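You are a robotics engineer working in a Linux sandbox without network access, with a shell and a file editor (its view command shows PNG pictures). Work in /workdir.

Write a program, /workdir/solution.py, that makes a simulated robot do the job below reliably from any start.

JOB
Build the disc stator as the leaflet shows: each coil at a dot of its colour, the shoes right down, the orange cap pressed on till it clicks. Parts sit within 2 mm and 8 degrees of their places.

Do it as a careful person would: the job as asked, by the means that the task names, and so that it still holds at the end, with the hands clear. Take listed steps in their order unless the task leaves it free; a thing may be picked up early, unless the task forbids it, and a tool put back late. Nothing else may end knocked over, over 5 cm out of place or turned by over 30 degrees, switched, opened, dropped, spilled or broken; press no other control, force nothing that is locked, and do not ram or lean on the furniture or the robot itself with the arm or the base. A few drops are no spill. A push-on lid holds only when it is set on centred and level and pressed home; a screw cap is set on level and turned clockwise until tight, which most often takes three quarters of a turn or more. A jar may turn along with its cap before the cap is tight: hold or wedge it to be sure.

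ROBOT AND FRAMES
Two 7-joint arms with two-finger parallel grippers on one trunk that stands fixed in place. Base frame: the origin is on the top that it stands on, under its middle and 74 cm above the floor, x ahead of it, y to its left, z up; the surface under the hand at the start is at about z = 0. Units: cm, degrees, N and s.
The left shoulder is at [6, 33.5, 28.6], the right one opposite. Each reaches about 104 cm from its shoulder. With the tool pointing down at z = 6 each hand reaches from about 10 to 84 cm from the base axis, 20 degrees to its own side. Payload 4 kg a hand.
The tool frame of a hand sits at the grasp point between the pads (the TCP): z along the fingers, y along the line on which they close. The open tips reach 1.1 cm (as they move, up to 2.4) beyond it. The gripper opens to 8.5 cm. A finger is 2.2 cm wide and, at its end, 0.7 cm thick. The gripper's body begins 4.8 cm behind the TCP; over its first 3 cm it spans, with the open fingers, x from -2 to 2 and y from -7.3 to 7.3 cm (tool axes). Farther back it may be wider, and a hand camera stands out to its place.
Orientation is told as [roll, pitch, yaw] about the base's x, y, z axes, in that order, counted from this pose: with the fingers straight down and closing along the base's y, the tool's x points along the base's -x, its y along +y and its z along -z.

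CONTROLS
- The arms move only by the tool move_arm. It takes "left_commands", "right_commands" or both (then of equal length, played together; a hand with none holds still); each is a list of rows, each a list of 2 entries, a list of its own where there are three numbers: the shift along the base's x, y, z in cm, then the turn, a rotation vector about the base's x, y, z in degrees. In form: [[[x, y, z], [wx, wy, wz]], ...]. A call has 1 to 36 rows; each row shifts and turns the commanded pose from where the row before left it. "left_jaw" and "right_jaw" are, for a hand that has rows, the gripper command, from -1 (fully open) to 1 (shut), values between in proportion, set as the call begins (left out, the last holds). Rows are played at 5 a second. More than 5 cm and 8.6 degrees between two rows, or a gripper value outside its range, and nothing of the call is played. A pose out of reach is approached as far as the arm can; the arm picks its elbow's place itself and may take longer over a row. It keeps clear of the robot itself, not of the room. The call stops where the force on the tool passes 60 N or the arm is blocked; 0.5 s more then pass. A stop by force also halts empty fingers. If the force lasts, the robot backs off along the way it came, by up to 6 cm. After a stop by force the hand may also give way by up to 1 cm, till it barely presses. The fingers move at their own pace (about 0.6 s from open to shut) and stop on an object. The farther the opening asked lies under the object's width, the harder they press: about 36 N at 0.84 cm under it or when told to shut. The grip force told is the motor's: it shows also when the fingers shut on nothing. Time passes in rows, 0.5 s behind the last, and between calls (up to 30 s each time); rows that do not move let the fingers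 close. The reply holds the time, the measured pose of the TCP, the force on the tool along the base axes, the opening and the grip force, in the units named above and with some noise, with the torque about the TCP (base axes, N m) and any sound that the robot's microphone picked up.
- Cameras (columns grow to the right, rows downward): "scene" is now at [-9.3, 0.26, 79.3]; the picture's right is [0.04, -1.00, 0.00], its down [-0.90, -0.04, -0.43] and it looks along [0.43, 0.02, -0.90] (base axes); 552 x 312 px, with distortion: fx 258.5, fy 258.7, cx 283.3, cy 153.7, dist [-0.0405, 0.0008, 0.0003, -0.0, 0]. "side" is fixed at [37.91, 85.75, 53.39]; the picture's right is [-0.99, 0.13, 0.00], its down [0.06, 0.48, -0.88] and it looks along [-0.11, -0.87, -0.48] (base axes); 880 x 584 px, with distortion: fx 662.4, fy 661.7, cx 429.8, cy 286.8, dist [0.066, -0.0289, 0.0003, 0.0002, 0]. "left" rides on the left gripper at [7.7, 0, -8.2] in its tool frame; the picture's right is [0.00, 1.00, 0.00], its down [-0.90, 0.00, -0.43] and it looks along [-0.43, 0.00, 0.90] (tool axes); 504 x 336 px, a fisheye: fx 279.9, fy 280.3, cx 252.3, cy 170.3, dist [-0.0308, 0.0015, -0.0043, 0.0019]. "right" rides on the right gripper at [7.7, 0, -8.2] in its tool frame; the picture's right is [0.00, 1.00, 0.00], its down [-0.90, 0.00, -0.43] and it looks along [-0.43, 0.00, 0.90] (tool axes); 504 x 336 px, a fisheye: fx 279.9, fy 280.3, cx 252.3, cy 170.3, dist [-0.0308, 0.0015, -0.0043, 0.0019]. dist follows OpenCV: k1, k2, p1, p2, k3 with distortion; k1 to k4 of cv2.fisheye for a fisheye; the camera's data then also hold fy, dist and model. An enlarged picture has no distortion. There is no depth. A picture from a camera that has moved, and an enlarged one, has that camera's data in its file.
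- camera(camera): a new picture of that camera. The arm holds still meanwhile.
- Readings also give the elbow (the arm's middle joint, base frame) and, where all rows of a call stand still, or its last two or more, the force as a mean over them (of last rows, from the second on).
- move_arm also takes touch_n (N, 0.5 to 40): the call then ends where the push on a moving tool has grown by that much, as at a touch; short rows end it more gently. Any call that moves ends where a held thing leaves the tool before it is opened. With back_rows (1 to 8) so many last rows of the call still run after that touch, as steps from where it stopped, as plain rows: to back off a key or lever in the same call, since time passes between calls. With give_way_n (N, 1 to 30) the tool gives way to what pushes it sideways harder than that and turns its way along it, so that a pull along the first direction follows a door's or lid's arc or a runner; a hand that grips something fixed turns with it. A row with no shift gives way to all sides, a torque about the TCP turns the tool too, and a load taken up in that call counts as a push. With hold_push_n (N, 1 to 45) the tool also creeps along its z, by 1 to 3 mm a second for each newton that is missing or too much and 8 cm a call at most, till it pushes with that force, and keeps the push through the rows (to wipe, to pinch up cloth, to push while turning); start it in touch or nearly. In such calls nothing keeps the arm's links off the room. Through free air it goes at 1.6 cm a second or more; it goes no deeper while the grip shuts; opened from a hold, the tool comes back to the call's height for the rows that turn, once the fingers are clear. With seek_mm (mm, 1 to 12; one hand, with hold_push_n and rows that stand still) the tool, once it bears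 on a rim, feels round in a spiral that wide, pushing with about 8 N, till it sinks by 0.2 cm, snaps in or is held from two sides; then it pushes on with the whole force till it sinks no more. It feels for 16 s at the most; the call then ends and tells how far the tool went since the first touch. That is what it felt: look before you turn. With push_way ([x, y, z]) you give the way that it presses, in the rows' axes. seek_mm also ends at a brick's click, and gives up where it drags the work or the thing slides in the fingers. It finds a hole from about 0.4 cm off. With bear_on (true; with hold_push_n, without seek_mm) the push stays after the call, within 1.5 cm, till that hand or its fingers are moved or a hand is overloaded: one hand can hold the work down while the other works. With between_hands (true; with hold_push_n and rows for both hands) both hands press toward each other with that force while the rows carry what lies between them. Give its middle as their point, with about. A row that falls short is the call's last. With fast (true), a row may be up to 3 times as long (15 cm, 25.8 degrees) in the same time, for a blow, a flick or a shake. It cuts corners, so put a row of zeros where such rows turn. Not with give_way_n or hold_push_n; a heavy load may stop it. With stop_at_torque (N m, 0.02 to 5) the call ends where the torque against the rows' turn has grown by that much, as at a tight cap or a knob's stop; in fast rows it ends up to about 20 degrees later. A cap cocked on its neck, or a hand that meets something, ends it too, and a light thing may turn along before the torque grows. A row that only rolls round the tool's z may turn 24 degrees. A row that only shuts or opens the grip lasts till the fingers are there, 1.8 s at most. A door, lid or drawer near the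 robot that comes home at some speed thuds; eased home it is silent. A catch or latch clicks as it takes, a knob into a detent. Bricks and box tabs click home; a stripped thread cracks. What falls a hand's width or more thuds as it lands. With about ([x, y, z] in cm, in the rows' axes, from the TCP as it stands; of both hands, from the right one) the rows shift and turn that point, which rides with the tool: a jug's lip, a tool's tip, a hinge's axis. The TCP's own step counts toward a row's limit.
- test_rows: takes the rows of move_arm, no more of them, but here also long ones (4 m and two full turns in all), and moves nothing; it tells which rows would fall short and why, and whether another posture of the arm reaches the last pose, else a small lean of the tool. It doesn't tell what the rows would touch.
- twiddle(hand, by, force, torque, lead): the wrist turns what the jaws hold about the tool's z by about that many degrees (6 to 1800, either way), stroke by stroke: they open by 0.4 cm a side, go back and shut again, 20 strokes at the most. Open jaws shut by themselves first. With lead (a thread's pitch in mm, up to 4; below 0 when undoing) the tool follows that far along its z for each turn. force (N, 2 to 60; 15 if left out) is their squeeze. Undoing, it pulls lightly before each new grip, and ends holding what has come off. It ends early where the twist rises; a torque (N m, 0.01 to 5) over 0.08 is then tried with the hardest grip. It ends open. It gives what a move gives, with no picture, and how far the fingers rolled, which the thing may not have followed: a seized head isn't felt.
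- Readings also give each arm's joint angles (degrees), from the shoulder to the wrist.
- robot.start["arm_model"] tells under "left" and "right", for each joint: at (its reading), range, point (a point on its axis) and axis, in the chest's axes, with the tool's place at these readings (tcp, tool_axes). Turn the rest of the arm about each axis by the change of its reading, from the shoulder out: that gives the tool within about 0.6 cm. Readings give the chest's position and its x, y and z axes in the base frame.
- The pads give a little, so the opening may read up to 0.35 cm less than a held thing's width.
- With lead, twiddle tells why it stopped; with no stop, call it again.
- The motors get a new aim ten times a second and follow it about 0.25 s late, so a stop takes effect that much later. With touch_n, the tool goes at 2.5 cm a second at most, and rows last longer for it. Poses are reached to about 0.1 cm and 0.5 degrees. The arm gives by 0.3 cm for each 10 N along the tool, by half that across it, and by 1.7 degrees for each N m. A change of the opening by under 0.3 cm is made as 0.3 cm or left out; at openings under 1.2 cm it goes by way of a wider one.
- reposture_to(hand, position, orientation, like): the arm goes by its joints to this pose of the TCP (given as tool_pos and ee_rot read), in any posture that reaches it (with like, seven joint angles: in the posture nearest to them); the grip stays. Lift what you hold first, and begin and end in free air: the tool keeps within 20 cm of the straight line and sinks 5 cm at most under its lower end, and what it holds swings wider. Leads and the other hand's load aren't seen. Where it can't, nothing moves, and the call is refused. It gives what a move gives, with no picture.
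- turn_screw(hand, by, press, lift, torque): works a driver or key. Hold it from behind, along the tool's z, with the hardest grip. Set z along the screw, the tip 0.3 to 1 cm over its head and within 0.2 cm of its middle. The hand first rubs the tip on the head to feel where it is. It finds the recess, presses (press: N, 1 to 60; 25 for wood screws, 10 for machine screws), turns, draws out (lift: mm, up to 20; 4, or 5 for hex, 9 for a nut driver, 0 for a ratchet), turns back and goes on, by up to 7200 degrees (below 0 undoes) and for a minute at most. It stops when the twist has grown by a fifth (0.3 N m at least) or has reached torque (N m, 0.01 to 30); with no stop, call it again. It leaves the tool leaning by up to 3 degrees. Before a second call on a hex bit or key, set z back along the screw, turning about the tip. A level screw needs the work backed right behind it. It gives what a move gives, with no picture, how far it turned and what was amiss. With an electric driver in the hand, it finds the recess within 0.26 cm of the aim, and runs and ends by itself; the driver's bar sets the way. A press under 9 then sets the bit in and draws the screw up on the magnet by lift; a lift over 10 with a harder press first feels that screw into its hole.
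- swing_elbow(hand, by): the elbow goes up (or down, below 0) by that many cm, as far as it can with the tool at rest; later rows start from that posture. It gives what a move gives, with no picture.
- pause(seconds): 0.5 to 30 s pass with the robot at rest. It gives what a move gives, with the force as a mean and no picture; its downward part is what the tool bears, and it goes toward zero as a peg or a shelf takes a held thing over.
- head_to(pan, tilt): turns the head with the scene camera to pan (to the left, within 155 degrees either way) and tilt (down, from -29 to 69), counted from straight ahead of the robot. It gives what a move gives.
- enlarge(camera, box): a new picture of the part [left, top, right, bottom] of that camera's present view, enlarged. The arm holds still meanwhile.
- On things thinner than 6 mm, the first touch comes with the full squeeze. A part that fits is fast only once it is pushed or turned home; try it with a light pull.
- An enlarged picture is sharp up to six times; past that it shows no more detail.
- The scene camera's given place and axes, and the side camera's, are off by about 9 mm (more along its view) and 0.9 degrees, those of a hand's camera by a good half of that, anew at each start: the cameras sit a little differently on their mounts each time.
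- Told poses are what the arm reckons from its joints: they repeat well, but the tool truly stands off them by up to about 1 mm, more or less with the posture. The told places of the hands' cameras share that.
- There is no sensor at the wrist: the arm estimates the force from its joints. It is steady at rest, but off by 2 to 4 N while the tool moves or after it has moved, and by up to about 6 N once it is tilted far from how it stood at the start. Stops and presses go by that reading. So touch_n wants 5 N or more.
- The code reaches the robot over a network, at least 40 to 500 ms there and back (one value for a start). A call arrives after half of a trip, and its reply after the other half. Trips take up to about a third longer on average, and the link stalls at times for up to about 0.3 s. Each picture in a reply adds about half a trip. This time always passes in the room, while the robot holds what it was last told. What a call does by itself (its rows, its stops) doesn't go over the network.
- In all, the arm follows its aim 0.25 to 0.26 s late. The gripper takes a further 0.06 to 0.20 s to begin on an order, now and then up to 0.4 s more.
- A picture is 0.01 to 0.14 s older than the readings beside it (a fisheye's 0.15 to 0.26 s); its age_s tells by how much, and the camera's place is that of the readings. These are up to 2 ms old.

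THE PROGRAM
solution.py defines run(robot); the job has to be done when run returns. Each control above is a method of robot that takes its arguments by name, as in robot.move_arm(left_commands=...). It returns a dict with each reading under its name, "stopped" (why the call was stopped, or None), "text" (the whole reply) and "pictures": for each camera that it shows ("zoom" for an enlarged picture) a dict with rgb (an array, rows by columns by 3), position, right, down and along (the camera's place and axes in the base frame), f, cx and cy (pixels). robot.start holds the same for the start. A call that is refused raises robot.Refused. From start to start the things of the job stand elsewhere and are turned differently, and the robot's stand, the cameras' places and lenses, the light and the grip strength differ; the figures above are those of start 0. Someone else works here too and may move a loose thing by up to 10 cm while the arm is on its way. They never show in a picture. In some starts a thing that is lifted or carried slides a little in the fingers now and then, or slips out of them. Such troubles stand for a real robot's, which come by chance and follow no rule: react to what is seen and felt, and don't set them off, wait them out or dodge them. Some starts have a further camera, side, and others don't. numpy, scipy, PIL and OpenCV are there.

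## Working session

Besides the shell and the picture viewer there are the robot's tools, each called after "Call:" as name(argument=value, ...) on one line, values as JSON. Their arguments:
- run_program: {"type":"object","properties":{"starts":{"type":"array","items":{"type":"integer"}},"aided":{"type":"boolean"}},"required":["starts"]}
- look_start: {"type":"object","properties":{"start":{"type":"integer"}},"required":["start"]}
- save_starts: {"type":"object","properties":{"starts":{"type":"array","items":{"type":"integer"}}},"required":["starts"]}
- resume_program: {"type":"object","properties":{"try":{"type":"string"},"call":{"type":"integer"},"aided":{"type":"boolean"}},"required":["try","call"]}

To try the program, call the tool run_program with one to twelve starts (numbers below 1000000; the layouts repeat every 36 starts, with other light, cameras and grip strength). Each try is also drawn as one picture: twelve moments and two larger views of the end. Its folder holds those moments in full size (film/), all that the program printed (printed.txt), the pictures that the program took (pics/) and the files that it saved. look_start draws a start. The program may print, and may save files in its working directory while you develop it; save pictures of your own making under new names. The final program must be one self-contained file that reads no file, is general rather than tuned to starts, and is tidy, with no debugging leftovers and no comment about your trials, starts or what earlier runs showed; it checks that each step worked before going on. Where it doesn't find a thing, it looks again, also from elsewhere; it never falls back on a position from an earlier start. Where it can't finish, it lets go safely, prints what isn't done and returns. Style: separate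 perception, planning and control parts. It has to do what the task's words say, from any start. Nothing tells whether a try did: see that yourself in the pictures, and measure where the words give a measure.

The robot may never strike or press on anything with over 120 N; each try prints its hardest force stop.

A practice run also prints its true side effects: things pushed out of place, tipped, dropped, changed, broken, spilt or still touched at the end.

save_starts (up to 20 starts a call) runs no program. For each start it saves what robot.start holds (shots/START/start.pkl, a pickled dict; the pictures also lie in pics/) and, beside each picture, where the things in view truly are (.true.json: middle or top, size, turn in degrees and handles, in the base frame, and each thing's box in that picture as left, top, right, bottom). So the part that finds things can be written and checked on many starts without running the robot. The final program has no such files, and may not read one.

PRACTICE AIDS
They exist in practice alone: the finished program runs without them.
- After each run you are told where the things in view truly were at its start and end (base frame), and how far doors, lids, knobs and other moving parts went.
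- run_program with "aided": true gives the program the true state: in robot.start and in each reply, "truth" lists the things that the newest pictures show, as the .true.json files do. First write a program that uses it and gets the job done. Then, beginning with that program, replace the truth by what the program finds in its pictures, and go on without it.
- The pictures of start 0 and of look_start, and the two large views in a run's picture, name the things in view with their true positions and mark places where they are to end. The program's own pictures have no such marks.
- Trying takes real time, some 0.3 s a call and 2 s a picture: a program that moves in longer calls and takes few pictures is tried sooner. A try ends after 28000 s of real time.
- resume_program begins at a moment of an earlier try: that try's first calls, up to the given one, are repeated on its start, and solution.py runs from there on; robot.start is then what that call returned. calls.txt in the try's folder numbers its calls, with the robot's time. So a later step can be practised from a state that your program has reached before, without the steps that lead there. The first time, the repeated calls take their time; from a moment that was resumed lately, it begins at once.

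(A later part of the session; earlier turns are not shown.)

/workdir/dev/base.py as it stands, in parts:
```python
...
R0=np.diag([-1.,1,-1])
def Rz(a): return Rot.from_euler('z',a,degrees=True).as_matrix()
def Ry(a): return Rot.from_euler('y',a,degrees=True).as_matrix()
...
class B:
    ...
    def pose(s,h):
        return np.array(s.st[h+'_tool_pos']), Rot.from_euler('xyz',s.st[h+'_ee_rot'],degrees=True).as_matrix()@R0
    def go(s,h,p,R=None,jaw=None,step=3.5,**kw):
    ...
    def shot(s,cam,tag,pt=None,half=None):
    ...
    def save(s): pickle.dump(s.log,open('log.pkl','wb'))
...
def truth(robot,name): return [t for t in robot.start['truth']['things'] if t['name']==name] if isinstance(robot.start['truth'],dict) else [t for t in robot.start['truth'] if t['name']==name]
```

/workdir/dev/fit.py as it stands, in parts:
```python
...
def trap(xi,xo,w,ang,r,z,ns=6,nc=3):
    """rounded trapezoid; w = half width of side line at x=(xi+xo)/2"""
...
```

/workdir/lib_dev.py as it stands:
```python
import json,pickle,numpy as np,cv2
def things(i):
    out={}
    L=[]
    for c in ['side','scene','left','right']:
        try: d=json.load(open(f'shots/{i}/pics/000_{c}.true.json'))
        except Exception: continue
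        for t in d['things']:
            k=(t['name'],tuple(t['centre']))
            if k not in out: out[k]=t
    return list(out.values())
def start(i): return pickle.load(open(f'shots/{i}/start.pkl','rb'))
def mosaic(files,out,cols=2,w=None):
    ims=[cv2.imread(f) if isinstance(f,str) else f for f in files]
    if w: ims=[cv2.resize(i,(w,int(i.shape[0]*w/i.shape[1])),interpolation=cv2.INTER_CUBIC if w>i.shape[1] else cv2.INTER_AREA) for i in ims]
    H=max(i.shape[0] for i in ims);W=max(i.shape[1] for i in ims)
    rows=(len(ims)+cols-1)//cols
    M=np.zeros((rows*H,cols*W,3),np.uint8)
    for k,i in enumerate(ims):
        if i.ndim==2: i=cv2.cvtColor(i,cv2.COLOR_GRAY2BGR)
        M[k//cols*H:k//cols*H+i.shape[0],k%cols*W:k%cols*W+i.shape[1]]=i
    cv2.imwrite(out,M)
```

View /tmp/a.png

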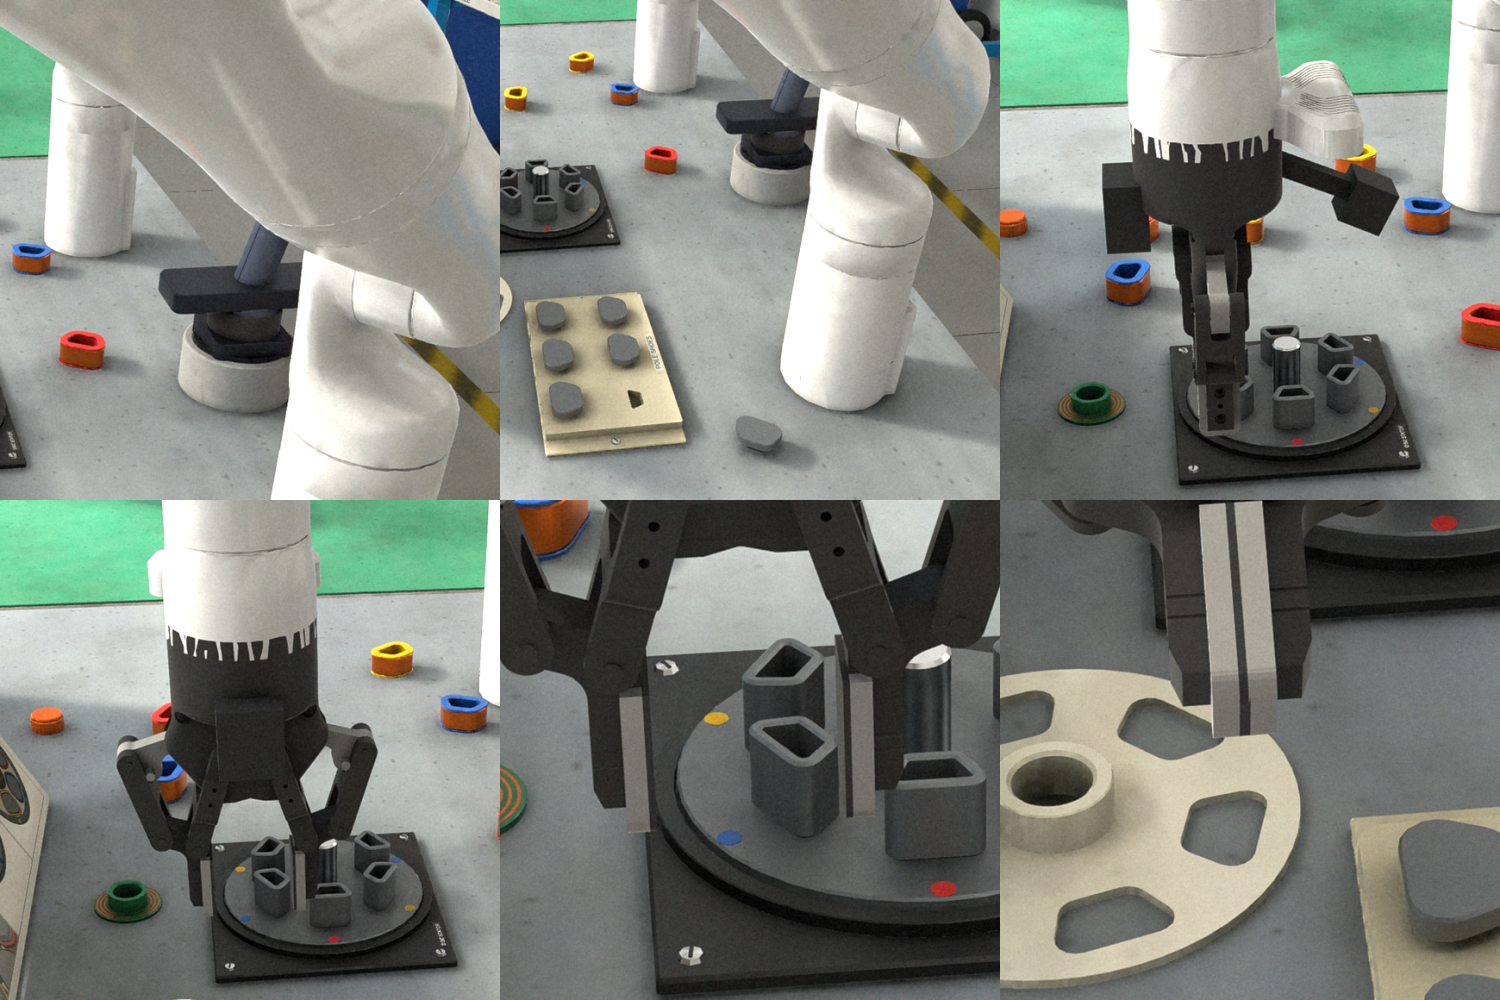

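```bash
cd /workdir
cat > dev/kin.py <<'E'
import numpy as np
def turn(axis, deg):
    """Rotation matrices about one unit axis for an array of angles."""
    a = np.radians(np.asarray(deg, float))[..., None, None]
    k = np.cross(np.eye(3), np.asarray(axis, float))
    return np.eye(3) + np.sin(a) * k + (1 - np.cos(a)) * (k @ k)
def wrap(a): return (a + 180) % 360 - 180
class Chain:
    def __init__(s, m, chest):
        s.limits = np.array(m['range'], float)
        s.axes = np.array(m['axis'], float); s.axes /= np.linalg.norm(s.axes, axis=1)[:, None]
        s.points = np.vstack([m['point'], m['tcp']]) + chest
        s.tool = np.array(m['tool_axes'], float).T
        pts, rots = s.frames(-np.array([m['at']]))
        s.axes = np.round([rots[0, k] @ s.axes[k] for k in range(7)])
        s.tool = np.round(rots[0, 6] @ s.tool); s.points = pts[0]
        s.sign = s.axes.sum(1)
        s.upper = s.points[3, 2] - s.points[1, 2]; s.fore = s.points[5, 2] - s.points[3, 2]; s.hand = s.points[7, 2] - s.points[5, 2]
        s.shoulder = np.r_[s.points[0, :2], s.points[1, 2]]
    def frames(s, q):
        R = np.tile(np.eye(3), (len(q), 1, 1)); p = np.tile(s.points[0], (len(q), 1)); P = [p]; Rs = []
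        for k in range(7):
            R = R @ turn(s.axes[k], q[:, k]); p = p + R @ (s.points[k + 1] - s.points[k]); P.append(p); Rs.append(R)
        return np.stack(P, 1), np.stack(Rs, 1)
    def forward(s, q):
        P, R = s.frames(q); return P, R[:, 6] @ s.tool
    def inverse(s, p, R, roll):
        """roll = joint 3"""
        W = p - s.hand * R[:, :, 2]; aim = W - s.shoulder; q = np.zeros((len(p), 7)); q[:, 2] = roll
        c = np.radians(s.sign[2] * q[:, 2])
        for _ in range(5):
            d = np.linalg.norm(aim, axis=1)
            e = np.arccos(np.clip((d * d - s.upper ** 2 - s.fore ** 2) / (2 * s.upper * s.fore), -1, 1))
            vx, vy, vz = s.fore * np.sin(e) * np.cos(c), s.fore * np.sin(e) * np.sin(c), s.upper + s.fore * np.cos(e)
            b = np.arccos(np.clip(aim[:, 2] / np.hypot(vx, vz), -1, 1)) - np.arctan2(vx, vz)
            a = np.arctan2(aim[:, 1], aim[:, 0]) - np.arctan2(vy, vx * np.cos(b) + vz * np.sin(b))
            q[:, 0], q[:, 1], q[:, 3] = wrap(np.degrees(a)) * s.sign[0], np.degrees(b) * s.sign[1], np.degrees(e) * s.sign[3]
            P, Rs = s.frames(q); miss = W - P[:, 5]; aim = aim + np.clip(miss, -3, 3)
        M = Rs[:, 3].transpose(0, 2, 1) @ R @ s.tool.T
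        q[:, 4] = np.degrees(np.arctan2(M[:, 1, 2], M[:, 0, 2])) * s.sign[4]
        q[:, 5] = np.degrees(np.arccos(np.clip(M[:, 2, 2], -1, 1))) * s.sign[5]
        q[:, 6] = np.degrees(np.arctan2(M[:, 2, 1], -M[:, 2, 0])) * s.sign[6]
        margin = np.minimum(q - s.limits[:, 0], s.limits[:, 1] - q).min(1)
        return q, np.where(np.linalg.norm(miss, axis=1) < .3, margin, -99)
E
cat > dev/k1.py <<'E'
import sys; sys.path[:0]=['.','dev']
from kin import *; from lib_dev import *; from fit import R0,Rz
s=start(0)
for h in('left','right'):
    c=Chain(s['arm_model'][h],np.array(s['chest position'])); print(c.axes.astype(int).tolist(),c.points.round(2).tolist(),c.tool.tolist())
    q,m=c.inverse(np.array([s[h+'_tool_pos']]),R0[None],s[h+'_joint angles'][2]); print(q.round(1),m,s[h+'_joint angles'])
print(c.forward(np.array([[43.8, 82.4, -87.3, 69.1, 82.0, 90.1, 67.3]]))[0][0,[3,7]])
L=pickle.load(open('runs/006_start0/log.pkl','rb'))
def ray(p,u):
    d=np.array([(u[0]-p['cx'])/p['f'],(u[1]-p['cy'])/p['f'],1])@np.array([p['right'],p['down'],p['along']]); return np.array(p['position']),d/np.linalg.norm(d)
def tri(a,b):
    t=np.linalg.lstsq(np.c_[a[1],-b[1]],b[0]-a[0],rcond=None)[0]; return (a[0]+t[0]*a[1]).round(1),(b[0]+t[1]*b[1]).round(1)
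S=lambda u:ray(L[0]['pic'],(150+u[0]*1.16,u[1]*1.16)); C=lambda u:ray(s['pictures']['scene'],u)
print(tri(S((160,271)),C((295.3,211.3))),tri(S((171,286)),C((276.7,210.7))))
for u in((180,385),(243,412),(160,300),(178,345)):
    o,d=S(u); print(u,(o-d*o[2]/d[2]).round(1),(o-d*o[1]/d[1]).round(1))
E
python3 dev/k1.py
cat > dev/e4.py <<'E'
def run(robot):
    b=B(robot); f=open('log.txt','w'); s=robot.start
    C={h:Chain(s['arm_model'][h],np.array(s['chest position'])) for h in('left','right')}
    def rp(h,p,R,roll=0):
        q,m=C[h].inverse(np.array([p],float),R[None],roll); t=b.st['time']; q0=np.array(b.st[h+'_joint angles'])
        try: b.st=robot.reposture_to(hand=h,position=list(map(float,p)),orientation=list(Rot.from_matrix(R@R0).as_euler('xyz',degrees=True)),like=list(q[0]))
        except robot.Refused as e: print('REFUSED',p,m,e,file=f); return
        print(h,p,'m',m.round(0),'dt',round(b.st['time']-t,1),'dq',abs(q[0]-q0).max().round(),q[0].round(),b.st[h+'_joint angles'],np.round(b.pose(h)[0]-p,2),b.st['stopped'],file=f)
    def mv(h,d,n=1,w=[0,0,0]):
        b.st=robot.move_arm(**{h+'_commands':[[d,w]]*n}); print('  mv',d,n,b.st[h+'_joint angles'],b.st[h+'_elbow'],file=f)
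    def tr(h,d,w=[0,0,0]): print('  test',d,robot.test_rows(**{h+'_commands':[[d,w]]})['text'],file=f)
    rp('left',[35,33.5,40],R0); rp('left',[0,65,42],Rz(100)@R0)
    h='right'
    rp(h,[35,-20,25],R0); rp(h,[29,2,12],Rz(20)@R0)
    mv(h,[0,0,0]);mv(h,[0,0,-1]);mv(h,[0,0,-1],2);mv(h,[0,0,1],5);mv(h,[0,2,0],10); mv(h,[0,-2,0],10)
    for yaw in(0,90,180,-90):
        for y in(0,-8):
            rp(h,[22,y,14],Rz(yaw+(35 if yaw==180 else 0))@R0)
            mv(h,[0,0,-4],2) if y else mv(h,[-.5,-2,-4],2)
            print('  at',b.pose(h)[0],file=f); tr(h,[-25,0,0]); mv(h,[0,0,4],2)
    rp(h,[30,20,14],Rz(60)@R0); tr(h,[-24,13.5,-8])
    rp(h,[28,-50,14],Rz(-40)@Ry(35)@R0); tr(h,[-22,16.5,-10]);
    rp(h,[18,-43,10],Rz(-40)@Ry(35)@R0); tr(h,[-12,9.5,-7])
    b.st=robot.move_arm(right_commands=[[[0,0,0],[0,0,0]]],right_jaw=0.1); tr(h,[-12,9.5,-7])
    rp(h,[18,-43,10],Rz(-40)@Ry(45)@Rz(90)@R0); tr(h,[-12,9.5,-7])
    rp(h,[35,-20,25],R0)
    r=robot.head_to(pan=40,tilt=60); print(r['time']-b.st['time'],list(r['pictures']),file=f)
E
cat dev/base.py dev/kin.py dev/e4.py > solution.py
```

```text
[[0, 0, -1], [0, 1, 0], [0, 0, 1], [0, 1, 0], [0, 0, 1], [0, 1, 0], [0, 0, 1]] [[6.0, 33.0, 15.76], [6.0, 33.54, 28.59], [6.0, 34.18, 49.63], [6.0, 33.54, 70.67], [6.0, 32.9, 91.51], [6.0, 32.88, 102.1], [5.99, 32.87, 118.85], [5.99, 32.87, 133.05]] [[-1.0, 0.0, -0.0], [-0.0, -1.0, 0.0], [-0.0, 0.0, 1.0]]
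[[ -4.1  21.8 -43.8  88.1  15.4  76.3 138.7]] [36.26983527] [-4.2, 21.8, -43.8, 88.1, 15.3, 76.3, 138.8]
[[0, 0, 1], [0, 1, 0], [0, 0, -1], [0, 1, 0], [0, 0, -1], [0, 1, 0], [0, 0, -1]] [[6.0, -33.0, 15.76], [6.0, -33.53, 28.59], [6.0, -34.17, 49.63], [5.99, -33.53, 70.67], [5.99, -32.9, 91.51], [5.99, -32.88, 102.1], [5.99, -32.86, 118.85], [5.99, -32.86, 133.05]] [[-1.0, -0.0, -0.0], [0.0, -1.0, 0.0], [-0.0, 0.0, 1.0]]
[[ -6.3  19.2 -43.6  86.3  13.3  79.8 142. ]] [33.02103326] [-6.4, 19.1, -43.6, 86.3, 13.3, 79.8, 142.0]
[[36.83848868 -5.01641119 34.79155221]
 [24.57939893 23.98698402  4.58114485]]
(array([ 7.5, -2.7, 11.2]), array([ 6.7, -2.3, 11.1])) (array([ 8. ,  1.9, 12. ]), array([ 6.5,  2.6, 11.7]))
(180, 385) [ 4.8 -1.9  0. ] [ 5.5 -0.   1.2]
(243, 412) [0.7 3.3 0. ] [-0.8  0.  -2.1]
(160, 300) [  1.5 -19.2   0. ] [8.1 0.  9.8]
(178, 345) [ 2.6 -9.4  0. ] [6.1 0.  5.3]
```

Call:
run_program(starts=[0])

```text
start 0: the program ran to its end; ended at 160 s after 54 calls; force stops 0; side effects: none; picture: runs/007_start0/film.png
truly, at the start (base frame, cm): insulating disc middle [40.0, 18.5, 0.7], turned -73.0 degrees; red coil middle [12.6, -6.0, 1.1], turned 61.0 degrees; pole shoe middle [30.6, 35.0, 1.3], turned 0.0 degrees; yellow coil middle [29.8, -26.8, 1.1], turned 172.0 degrees; pole shoe middle [30.6, 29.5, 1.3], turned 0.0 degrees; blue coil middle [13.6, -26.5, 1.1], turned -112.0 degrees; pole shoe middle [30.6, 24.0, 1.3], turned 0.0 degrees; red coil middle [39.2, -27.4, 1.1], turned -29.0 degrees; pole shoe middle [15.7, 40.3, 0.9], turned -122.0 degrees; yellow coil middle [17.9, -39.6, 1.1], turned -53.0 degrees; pole shoe middle [24.6, 29.5, 1.3], turned 0.0 degrees; blue coil middle [40.2, -16.6, 1.1], turned 161.0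 degrees; pole shoe middle [24.6, 24.0, 1.3], turned 0.0 degrees; connection ring middle [42.9, 0.4, 0.7], turned -12.0 degrees; lock cap middle [50.4, -30.0, 0.8], turned -129.0 degrees; leaflet middle [59.3, 5.1, 13.3], turned -91.0 degrees
truly, at the end (base frame, cm): insulating disc middle [40.0, 18.5, 0.7], turned -73.0 degrees; red coil middle [12.6, -6.0, 1.1], turned 61.0 degrees; pole shoe middle [30.6, 35.0, 1.3], turned 0.0 degrees; yellow coil middle [29.8, -26.8, 1.1], turned 172.0 degrees; pole shoe middle [30.6, 29.5, 1.3], turned 0.0 degrees; blue coil middle [13.6, -26.5, 1.1], turned -112.0 degrees; pole shoe middle [30.6, 24.0, 1.3], turned 0.0 degrees; red coil middle [39.2, -27.4, 1.1], turned -29.0 degrees; pole shoe middle [15.7, 40.3, 0.9], turned -122.0 degrees; yellow coil middle [17.9, -39.6, 1.1], turned -53.0 degrees; pole shoe middle [24.6, 29.5, 1.3], turned 0.0 degrees; blue coil middle [40.2, -16.6, 1.1], turned 161.0 degrees; pole shoe middle [24.6, 24.0, 1.3], turned 0.0 degrees; connection ring middle [42.9, 0.4, 0.7], turned -12.0 degrees; lock cap middle [50.4, -30.0, 0.8], turned -129.0 degrees; toothed stator yoke middle [29.2, 2.0, 3.0], turned -90.0 degrees
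```

```bash
cd /workdir; cat runs/007_start0/log.txt | sed 's/right hand would fall short: row 1 (row 1://; s/  */ /g'
```

```text
left [35, 33.5, 40] m [-4.] dt 16.7 dq 318.0 [ -1. -3. 0. 93. 0. 91. -179.] [-42.1, -3.3, -37.6, 91.9, -1.9, 90.5, -175.5] [-0.03 -0.05 -0.02] None
left [0, 65, 42] m [-4.] dt 7.0 dq 59.0 [-101. 2. 0. 84. 0. 94. -179.] [-13.4, 1.5, 91.6, 85.8, -1.6, 94.3, -175.1] [0.02 0.08 0.04] None
right [35, -20, 25] m [19.] dt 3.2 dq 44.0 [ 24. 5. 0. 112. -0. 62. 156.] [22.2, 5.3, -2.1, 112.3, 0.5, 62.4, 155.4] [-0.01 -0.01 0.01] None
right [29, 2, 12] m [32.] dt 2.4 dq 34.0 [ 57. 28. 0. 108. -0. 44. 143.] [53.7, 28.8, -3.9, 107.3, 2.5, 44.2, 141.3] [-0.03 0.02 -0.05] None
 mv [0, 0, 0] 1 [53.5, 28.7, -3.9, 107.4, 2.4, 44.1, 141.4] [18.4, -17.11, 65.5]
 mv [0, 0, -1] 1 [53.5, 29.7, -4.0, 107.9, 2.6, 42.5, 141.2] [18.8, -16.6, 65.19]
 mv [0, 0, -1] 2 [53.4, 32.0, -4.1, 109.2, 3.1, 39.1, 140.8] [19.71, -15.5, 64.29]
 mv [0, 0, 1] 5 [54.1, 26.5, -3.0, 106.1, 1.5, 47.5, 142.3] [17.39, -18.1, 66.2]
 mv [0, 2, 0] 10 [65.6, 47.2, -3.2, 66.1, 2.4, 67.0, 131.4] [19.2, -5.19, 57.2]
 mv [0, -2, 0] 10 [52.5, 26.6, -5.3, 106.1, 2.8, 47.4, 141.0] [17.9, -18.41, 66.19]
right [22, 0, 14] m [29.] dt 2.5 dq 25.0 [ 64. 21. 0. 116. -0. 43. 116.] [62.7, 21.0, -1.7, 115.8, 1.1, 43.0, 114.9] [ 0. -0.02 -0.02] None
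 mv [-0.5, -2, -4] 2 [60.8, 28.2, -2.2, 128.0, 2.8, 23.6, 114.6] [16.2, -15.9, 65.71]
 at [20.96 -4.02 5.94]
 test [-25, 0, 0] the arm would meet the robot's body; short by 10.6 cm and 0.0 degrees; no clear posture reaches the last pose from here)
 mv [0, 0, 4] 2 [60.4, 16.8, -2.6, 122.7, 1.3, 40.3, 116.1] [12.49, -22.7, 68.9]
right [22, -8, 14] m [18.] dt 1.4 dq 7.0 [ 57. 14. 0. 127. -0. 39. 123.] [55.0, 13.6, -2.5, 127.6, 1.0, 38.5, 121.9] [ 0.02 -0.04 0.01] None
 mv [0, 0, -4] 2 [55.5, 26.2, -2.3, 133.2, 3.2, 20.7, 119.5] [16.89, -18.0, 66.4]
 at [21.94 -8.04 6.02]
 test [-25, 0, 0] the arm would meet the robot's body; short by 8.2 cm and 0.0 degrees; no clear posture reaches the last pose from here; it does with the tool turned by [11.0, -11.0, 0.0] degrees about the base axes)
 mv [0, 0, 4] 2 [52.9, 13.7, -5.2, 127.6, 2.1, 38.5, 120.4] [12.39, -25.39, 69.48]
right [22, 0, 14] m [21.] dt 15.1 dq 274.0 [ 64. 21. 0. 116. -0. 43. -154.] [65.5, 21.0, 2.0, 115.8, -0.9, 43.1, -152.9] [ 0.01 0.04 -0.01] None
 mv [-0.5, -2, -4] 2 [63.8, 28.1, 1.8, 128.1, -2.0, 23.7, -150.3] [15.2, -15.51, 65.69]
 at [21.03 -4.04 6. ]
 test [-25, 0, 0] the arm would meet the robot's body; short by 13.3 cm and 0.0 degrees; no clear posture reaches the last pose from here)
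 mv [0, 0, 4] 2 [63.1, 16.6, 0.8, 122.8, -0.1, 40.3, -152.1] [11.89, -22.49, 68.9]
right [22, -8, 14] m [18.] dt 1.4 dq 6.0 [ 57. 14. 0. 127. -0. 39. -147.] [58.5, 13.6, 1.7, 127.7, -0.6, 38.5, -146.3] [ 0.03 -0.04 -0.02] None
 mv [0, 0, -4] 2 [58.4, 26.1, 1.5, 133.1, -1.7, 20.7, -145.3] [16.21, -17.5, 66.39]
 at [22.02 -7.99 6. ]
 test [-25, 0, 0] every row is in reach
 mv [0, 0, 4] 2 [59.7, 13.4, 2.9, 127.8, -0.9, 38.6, -146.0] [11.39, -24.79, 69.49]
right [22, 0, 14] m [29.] dt 7.0 dq 117.0 [ 64. 21. 0. 116. -0. 43. -29.] [63.9, 21.0, -0.2, 115.7, 0.4, 43.3, -29.2] [ 0.04 -0.01 0.02] None
 mv [-0.5, -2, -4] 2 [62.2, 28.2, -0.4, 127.8, 0.7, 24.0, -28.1] [15.7, -15.69, 65.7]
 at [21. -4. 5.99]
 test [-25, 0, 0] the arm would meet the robot's body; short by 13.0 cm and 0.0 degrees; no clear posture reaches the last pose from here; it does with the tool turned by [12.0, 9.0, 0.0] degrees about the base axes)
 mv [0, 0, 4] 2 [61.9, 16.8, -0.9, 122.7, 0.6, 40.4, -28.1] [12.21, -22.61, 68.91]
right [22, -8, 14] m [18.] dt 1.5 dq 6.0 [ 57. 14. 0. 127. -0. 39. -22.] [57.0, 13.6, -0.3, 127.5, 0.3, 38.8, -22.4] [0.01 0.02 0.05] None
 mv [0, 0, -4] 2 [57.1, 26.2, -0.3, 133.0, 0.8, 20.9, -22.9] [16.51, -17.68, 66.31]
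 at [22.02 -7.98 6. ]
 test [-25, 0, 0] the arm would meet the robot's body; short by 9.7 cm and 0.0 degrees; another posture of the arm reaches the last pose)
 mv [0, 0, 4] 2 [56.6, 13.6, -0.9, 127.6, 0.6, 38.7, -22.8] [11.91, -25.09, 69.51]
right [22, 0, 14] m [29.] dt 3.5 dq 49.0 [ 64. 21. 0. 116. -0. 43. 26.] [63.5, 21.3, -0.5, 115.5, 0.4, 43.5, 25.5] [ 0.02 -0.04 -0.07] None
 mv [-0.5, -2, -4] 2 [61.8, 28.2, -0.9, 127.7, 1.1, 24.4, 26.1] [15.92, -15.7, 65.69]
 at [20.95 -4. 6.04]
 test [-25, 0, 0] the arm would meet the robot's body; short by 13.3 cm and 0.0 degrees; no clear posture reaches the last pose from here)
 mv [0, 0, 4] 2 [62.7, 16.9, 0.2, 122.5, 0.0, 40.6, 27.3] [12.09, -22.41, 68.8]
right [22, -8, 14] m [18.] dt 1.5 dq 6.0 [ 57. 14. 0. 127. -0. 39. 33.] [57.6, 13.8, 0.6, 127.4, -0.2, 38.9, 32.9] [0.02 0. 0.01] None
 mv [0, 0, -4] 2 [57.3, 26.3, 0.1, 132.8, 0.2, 21.3, 32.4] [16.51, -17.6, 66.29]
 at [22. -7.96 5.99]
 test [-25, 0, 0] the arm would meet the robot's body; short by 6.4 cm and 0.0 degrees; no clear posture reaches the last pose from here; it does with the tool turned by [21.0, -21.0, 0.0] degrees about the base axes)
 mv [0, 0, 4] 2 [56.5, 13.7, -0.8, 127.4, 0.4, 39.0, 32.1] [11.9, -25.01, 69.49]
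right [30, 20, 14] m [1.] dt 8.3 dq 142.0 [ 66. 45. 0. 70. -0. 65. 174.] [64.4, 45.1, -2.0, 70.1, 1.6, 64.9, 173.4] [ 0.03 -0.03 -0.05] None
 test [-24, 13.5, -8] the arm would meet the robot's body; short by 13.9 cm and 0.0 degrees; no clear posture reaches the last pose from here)
right [28, -50, 14] m [-4.] dt 6.6 dq 103.0 [-39. 36. 0. 102. -1. 77. 179.] [-42.9, 36.0, -6.3, 102.2, 1.9, 76.9, 175.7] [ 0.03 0.04 -0.01] None
 test [-22, 16.5, -10] the arm would meet the robot's body; short by 8.5 cm and 0.0 degrees; no clear posture reaches the last pose from here)
right [18, -43, 10] m [-5.] dt 19.0 dq 356.0 [ -40. 31. 0. 127. 0. 57. -180.] [-31.7, 31.3, 11.6, 127.5, -5.0, 56.9, -172.5] [-0.03 0. -0.01] None
 test [-12, 9.5, -7] the arm would meet the robot's body; short by 8.8 cm and 0.0 degrees; no clear posture reaches the last pose from here)
 test [-12, 9.5, -7] the arm would meet the robot's body; short by 8.8 cm and 0.0 degrees; no clear posture reaches the last pose from here)
right [18, -43, 10] m [25.] dt 5.9 dq 83.0 [-40. 39. 0. 120. 0. 66. -90.] [-40.3, 38.9, -0.1, 120.5, 0.1, 65.5, -89.9] [-0.02 0.02 -0.01] None
 test [-12, 9.5, -7] the arm would meet the robot's body; short by 10.0 cm and 0.0 degrees; no clear posture reaches the last pose from here)
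right [35, -20, 25] m [19.] dt 13.9 dq 246.0 [ 24. 5. 0. 112. -0. 62. 156.] [18.6, 5.6, -5.7, 111.9, 0.7, 62.6, 155.2] [ 0.01 -0.03 0.02] None
2.0 []
```

```bash
cd /workdir
mkdir -p src; cat > src/s0_geometry.py <<'E'
"""Builds the disc stator: disc, six coils, six pole shoes, connection ring, lock cap.

The parts are found with the head and hand cameras and measured by fitting their
outlines to the pictures. Each is taken from above, aligned with the yoke in one
picture that shows both, lowered by touch and checked. A part that lies badly is
first stood upright on a free spot. Units are cm, degrees and N; poses are 4 x 4.
"""
import itertools
from dataclasses import dataclass, field

import cv2
import numpy as np
from scipy.optimize import least_squares
from scipy.spatial.transform import Rotation

# =============================================================================
# Geometry
# =============================================================================

X, Y, Z = np.eye(3)
TOOL_DOWN = np.diag([-1.0, 1.0, -1.0])
HANDS = ("left", "right")


def turn(axis, degrees):
    """Rotation matrices about a unit axis, for one angle or an array of them."""
    angle = np.radians(np.asarray(degrees, float))[..., None, None]
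    k = np.cross(np.eye(3), np.asarray(axis, float))
    return np.eye(3) + np.sin(angle) * k + (1 - np.cos(angle)) * (k @ k)


def spin(vector):
    """Rotation matrices of rotation vectors."""
    return Rotation.from_rotvec(vector, degrees=True).as_matrix()


def spin_of(rotation):
    """Rotation vectors of rotation matrices."""
    return Rotation.from_matrix(rotation).as_rotvec(degrees=True)


def make_pose(position=(0, 0, 0), rotation=np.eye(3)):
    position = np.asarray(position, float)
    pose = np.zeros(np.broadcast_shapes(position.shape[:-1], rotation.shape[:-2]) + (4, 4))
    pose[..., :3, :3], pose[..., :3, 3], pose[..., 3, 3] = rotation, position, 1
    return pose


def flat_pose(x, y, z=0.0, yaw=0.0):
    return make_pose((x, y, z), turn(Z, yaw))


def shifted(pose, shift):
    """The pose moved along the base axes."""
    return make_pose(pose[..., :3, 3] + shift, pose[..., :3, :3])


def inverse(pose):
    return np.linalg.inv(pose)


def carry(pose, points):
    """Points given in the pose's frame, told in the frame around it."""
    return points @ np.swapaxes(pose[..., :3, :3], -1, -2) + pose[..., None, :3, 3]


def unit(vector):
    return vector / np.maximum(np.linalg.norm(vector, axis=-1, keepdims=True), 1e-9)


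def wrap(degrees):
    return (degrees + 180) % 360 - 180


def yaw_of(pose):
    return np.degrees(np.arctan2(pose[..., 1, 0], pose[..., 0, 0]))


def tilt_of(pose):
    return np.degrees(np.arccos(np.clip(pose[..., 2, 2], -1, 1)))


def distance(a, b):
    """Distance between two poses or points, seen from above."""
    a, b = (np.asarray(v)[:2, 3] if np.ndim(v) == 2 else np.asarray(v)[:2] for v in (a, b))
    return float(np.linalg.norm(a - b))


def angle_between(a, b):
    return float(np.linalg.norm(spin_of(a[:3, :3] @ b[:3, :3].T)))


def grid(reach, step):
    """Level shifts that cover a round patch."""
    line = np.arange(-np.floor(reach / step), np.floor(reach / step) + 1) * step
    shifts = np.array([(x, y, 0.0) for x in line for y in line])
    return shifts[np.linalg.norm(shifts, axis=1) <= reach + 1e-6]


E
cat > dev/e5.py <<'E'
def run(robot):
    b=B(robot); s=robot.start; f=open('log.txt','w')
    C={h:Chain(s['arm_model'][h],np.array(s['chest position'])) for h in('left','right')}
    def rp(h,p,R,roll=0):
        q,m=C[h].inverse(np.array([p],float),R[None],roll)
        b.st=robot.reposture_to(hand=h,position=list(map(float,p)),orientation=list(Rot.from_matrix(R@R0).as_euler('xyz',degrees=True)),like=list(q[0]))
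    import builtins
    global print
    print=lambda *a,**k: builtins.print(*a,file=f)
    def polar(h,az,r,z,sp):
        sg=1 if h=='left' else -1; S=C[h].shoulder
        return [S[0]+r*np.cos(np.radians(az)),S[1]+r*np.sin(np.radians(az)),z],Rz(az+sp)@R0
    for h,sg in(('left',1),('right',-1)):
        p,R=b.pose(h); b.go(h,[p[0],p[1],41],step=5)
    for h,sg in(('left',1),('right',-1)):
        q=b.st[h+'_joint angles']
        p,R=polar(h,95*sg,30,41,sg*(180-abs(q[6]))*np.sign(q[6])*(1 if h=='left' else 1))
        rp(h,p,R); print(h,q,b.st[h+'_joint angles'],b.st['time'])
    for pan,tilt in((0,50),(-55,60),(55,60)):
        b.st=robot.head_to(pan=pan,tilt=tilt); b.shot('scene','scene')
    T=truth(robot,'pole shoe'); T=[t for t in T if t['centre'][2]==1.3]
    c=np.mean([t['centre'] for t in T],0)
    h='left' if c[1]>-3 and not(c[0]<40 and c[1]<10) else 'right'
    S=C[h].shoulder; d=c-S; az=np.degrees(np.arctan2(d[1],d[0])); r=np.hypot(d[0],d[1])
    for da in (45,0,-45):
        da*=1 if h=='left' else -1
        rr=min(max(r,26),55)
        sp=90*np.sign(b.st[h+'_joint angles'][6])*(1 if h=='left' else -1)
        a=az+da*min(1,25/rr)
        try: rp(h,*polar(h,a,rr,31,sp)); b.st=robot.pause(seconds=.5); b.shot(h,'hand')
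        except robot.Refused as e: print('refused',e)
    pic=b.log[-1]['pic']
    r=robot.enlarge(camera=h,box=[200,100,300,200]); print(list(r))
    b.log.append(dict(tag='truth',things=b.st['truth']))
    b.save()
E
cat dev/base.py dev/kin.py dev/e5.py > solution.py
```

```text
(no output)
```

Call:
run_program(starts=[12,26,13], aided=true)

```text
start 12: the program ran to its end; ended at 38 s after 20 calls; force stops 0; side effects: none; picture: runs/008_start12/film.png
truly, at the start (base frame, cm): insulating disc middle [40.3, 38.4, 0.7], turned -76.0 degrees; red coil middle [15.9, 15.2, 1.1], turned -77.0 degrees; pole shoe middle [30.6, 55.0, 1.3], turned 0.0 degrees; yellow coil middle [9.1, 4.2, 1.1], turned 123.0 degrees; pole shoe middle [30.6, 49.5, 1.3], turned 0.0 degrees; blue coil middle [25.2, -9.8, 1.1], turned 92.0 degrees; pole shoe middle [30.6, 44.0, 1.3], turned 0.0 degrees; red coil middle [23.6, 5.7, 1.1], turned -49.0 degrees; pole shoe middle [24.5, 60.7, 1.1], turned -157.0 degrees; yellow coil middle [49.6, -9.4, 1.1], turned 9.0 degrees; pole shoe middle [24.6, 49.5, 1.3], turned 0.0 degrees; blue coil middle [41.4, 8.1, 1.1], turned -122.0 degrees; pole shoe middle [24.6, 44.0, 1.3], turned 0.0 degrees; connection ring middle [44.7, 24.6, 0.7], turned 62.0 degrees; lock cap middle [38.6, -7.9, 0.8], turned 99.0 degrees; toothed stator yoke middle [29.2, 22.0, 3.0], turned -90.0 degrees
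truly, at the end (base frame, cm): insulating disc middle [40.3, 38.4, 0.7], turned -76.0 degrees; red coil middle [15.9, 15.2, 1.1], turned -77.0 degrees; pole shoe middle [30.6, 55.0, 1.3], turned 0.0 degrees; yellow coil middle [9.1, 4.2, 1.1], turned 123.0 degrees; pole shoe middle [30.6, 49.5, 1.3], turned 0.0 degrees; blue coil middle [25.2, -9.8, 1.1], turned 92.0 degrees; pole shoe middle [30.6, 44.0, 1.3], turned 0.0 degrees; red coil middle [23.6, 5.7, 1.1], turned -49.0 degrees; pole shoe middle [24.5, 60.7, 1.1], turned -157.0 degrees; yellow coil middle [49.6, -9.4, 1.1], turned 9.0 degrees; pole shoe middle [24.6, 49.5, 1.3], turned 0.0 degrees; blue coil middle [41.4, 8.1, 1.1], turned -122.0 degrees; pole shoe middle [24.6, 44.0, 1.3], turned 0.0 degrees; connection ring middle [44.7, 24.6, 0.7], turned 62.0 degrees; lock cap middle [38.6, -7.9, 0.8], turned 99.0 degrees; toothed stator yoke middle [29.2, 22.0, 3.0], turned -90.0 degrees

start 26: the program ran to its end; ended at 30 s after 20 calls; force stops 0; side effects: none; picture: runs/008_start26/film.png
truly, at the start (base frame, cm): insulating disc middle [33.6, 8.0, 0.7], turned 8.0 degrees; red coil middle [61.0, -24.0, 1.1], turned 15.0 degrees; pole shoe middle [15.8, 4.2, 0.9], turned 158.0 degrees; yellow coil middle [67.6, -7.8, 1.1], turned 121.0 degrees; pole shoe middle [25.5, -4.4, 1.3], turned 90.0 degrees; blue coil middle [93.9, -8.3, 1.1], turned -5.0 degrees; pole shoe middle [31.0, -4.4, 1.3], turned 90.0 degrees; red coil middle [79.2, 3.7, 1.1], turned 175.0 degrees; pole shoe middle [19.7, -24.5, 0.9], turned 71.0 degrees; yellow coil middle [77.8, -8.3, 1.1], turned -49.0 degrees; pole shoe middle [24.2, -15.9, 0.9], turned -73.0 degrees; blue coil middle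 [65.5, 10.6, 1.1], turned 104.0 degrees; pole shoe middle [31.0, -10.4, 1.3], turned 90.0 degrees; connection ring middle [71.1, -16.9, 0.7], turned 147.0 degrees; lock cap middle [72.6, 4.8, 0.8], turned 123.0 degrees; leaflet middle [57.5, 26.2, 13.3], turned 0.0 degrees
truly, at the end (base frame, cm): insulating disc middle [33.6, 8.0, 0.7], turned 8.0 degrees; red coil middle [61.0, -24.0, 1.1], turned 15.0 degrees; pole shoe middle [15.8, 4.2, 0.9], turned 158.0 degrees; yellow coil middle [67.6, -7.8, 1.1], turned 121.0 degrees; pole shoe middle [25.5, -4.4, 1.3], turned 90.0 degrees; blue coil middle [93.9, -8.3, 1.1], turned -5.0 degrees; pole shoe middle [31.0, -4.4, 1.3], turned 90.0 degrees; red coil middle [79.2, 3.7, 1.1], turned 175.0 degrees; pole shoe middle [19.7, -24.5, 0.9], turned 71.0 degrees; yellow coil middle [77.8, -8.3, 1.1], turned -49.0 degrees; pole shoe middle [24.2, -15.9, 0.9], turned -73.0 degrees; blue coil middle [65.5, 10.6, 1.1], turned 104.0 degrees; pole shoe middle [31.0, -10.4, 1.3], turned 90.0 degrees; connection ring middle [71.1, -16.9, 0.7], turned 147.0 degrees; lock cap middle [72.6, 4.8, 0.8], turned 123.0 degrees

start 13: the program ran to its end; ended at 38 s after 20 calls; force stops 0; side effects: none; picture: runs/008_start13/film.png
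truly, at the start (base frame, cm): insulating disc middle [40.0, 38.5, 0.7], turned -73.0 degrees; red coil middle [9.1, 8.3, 1.1], turned -38.0 degrees; pole shoe middle [30.6, 55.0, 1.3], turned 0.0 degrees; yellow coil middle [18.7, -0.6, 1.1], turned 0.0 degrees; pole shoe middle [30.6, 49.5, 1.3], turned 0.0 degrees; blue coil middle [12.9, -0.6, 1.1], turned 78.0 degrees; pole shoe middle [30.6, 44.0, 1.3], turned 0.0 degrees; red coil middle [40.3, -8.8, 1.1], turned -57.0 degrees; pole shoe middle [7.8, 56.4, 0.9], turned -28.0 degrees; yellow coil middle [28.9, -11.1, 1.1], turned -144.0 degrees; pole shoe middle [24.6, 49.5, 1.3], turned 0.0 degrees; blue coil middle [38.1, 9.7, 1.1], turned 41.0 degrees; pole shoe middle [24.6, 44.0, 1.3], turned 0.0 degrees; connection ring middle [42.1, 21.0, 0.7], turned 80.0 degrees; lock cap middle [44.5, -0.5, 0.8], turned 92.0 degrees; toothed stator yoke middle [29.2, 22.0, 3.0], turned -90.0 degrees
truly, at the end (base frame, cm): insulating disc middle [40.0, 38.5, 0.7], turned -73.0 degrees; red coil middle [9.1, 8.3, 1.1], turned -38.0 degrees; pole shoe middle [30.6, 55.0, 1.3], turned 0.0 degrees; yellow coil middle [18.7, -0.6, 1.1], turned 0.0 degrees; pole shoe middle [30.6, 49.5, 1.3], turned 0.0 degrees; blue coil middle [12.9, -0.6, 1.1], turned 78.0 degrees; pole shoe middle [30.6, 44.0, 1.3], turned 0.0 degrees; red coil middle [40.3, -8.8, 1.1], turned -57.0 degrees; pole shoe middle [7.8, 56.4, 0.9], turned -28.0 degrees; yellow coil middle [28.9, -11.1, 1.1], turned -144.0 degrees; pole shoe middle [24.6, 49.5, 1.3], turned 0.0 degrees; blue coil middle [38.1, 9.7, 1.1], turned 41.0 degrees; pole shoe middle [24.6, 44.0, 1.3], turned 0.0 degrees; connection ring middle [42.1, 21.0, 0.7], turned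 80.0 degrees; lock cap middle [44.5, -0.5, 0.8], turned 92.0 degrees; toothed stator yoke middle [29.2, 22.0, 3.0], turned -90.0 degrees
```

```bash
cd /workdir; cat runs/*_start12/log.txt | cut -c1-250; python3 -c "
from lib_dev import *
import glob
ims=[]
for n in(12,26,13):
    L=pickle.load(open(glob.glob(f'runs/*_start{n}/log.pkl')[-1],'rb'))
    ims+=[l['pic']['rgb'][...,::-1] for l in L if 'pic' in l and (n==12 or l['tag']=='hand')]
mosaic(ims,'/tmp/a.png',3,504)
"
```

```text
left t 1.1 goal [43.69 53.83 41.  ] err [-0.02 -0.05 -0.06] [ 0.1 -0.1 -0. ] F [1.6, 0.9, -0.3] open 8.51 0.1 
right t 2.7 goal [37.15  5.8  41.  ] err [-0.01 -0.02  0.05] [ 0.1 -0.1  0. ] F [-0.9, -0.4, -0.7] open 8.51 0.0 
left [0.6, 18.6, 45.1, 69.7, -13.1, 96.8, -138.6] [-92.7, -2.0, 2.4, 89.7, 0.1, 92.3, -138.6] 7.8
right [50.6, 26.6, -1.0, 52.9, 0.5, 100.5, 128.8] [-82.7, -2.3, 12.0, 89.9, 0.5, 92.4, 128.5] 15.1
['stopped', 'text', '4.87 times; it has an f, cx and cy of its own', 'truth', 'pictures']
```

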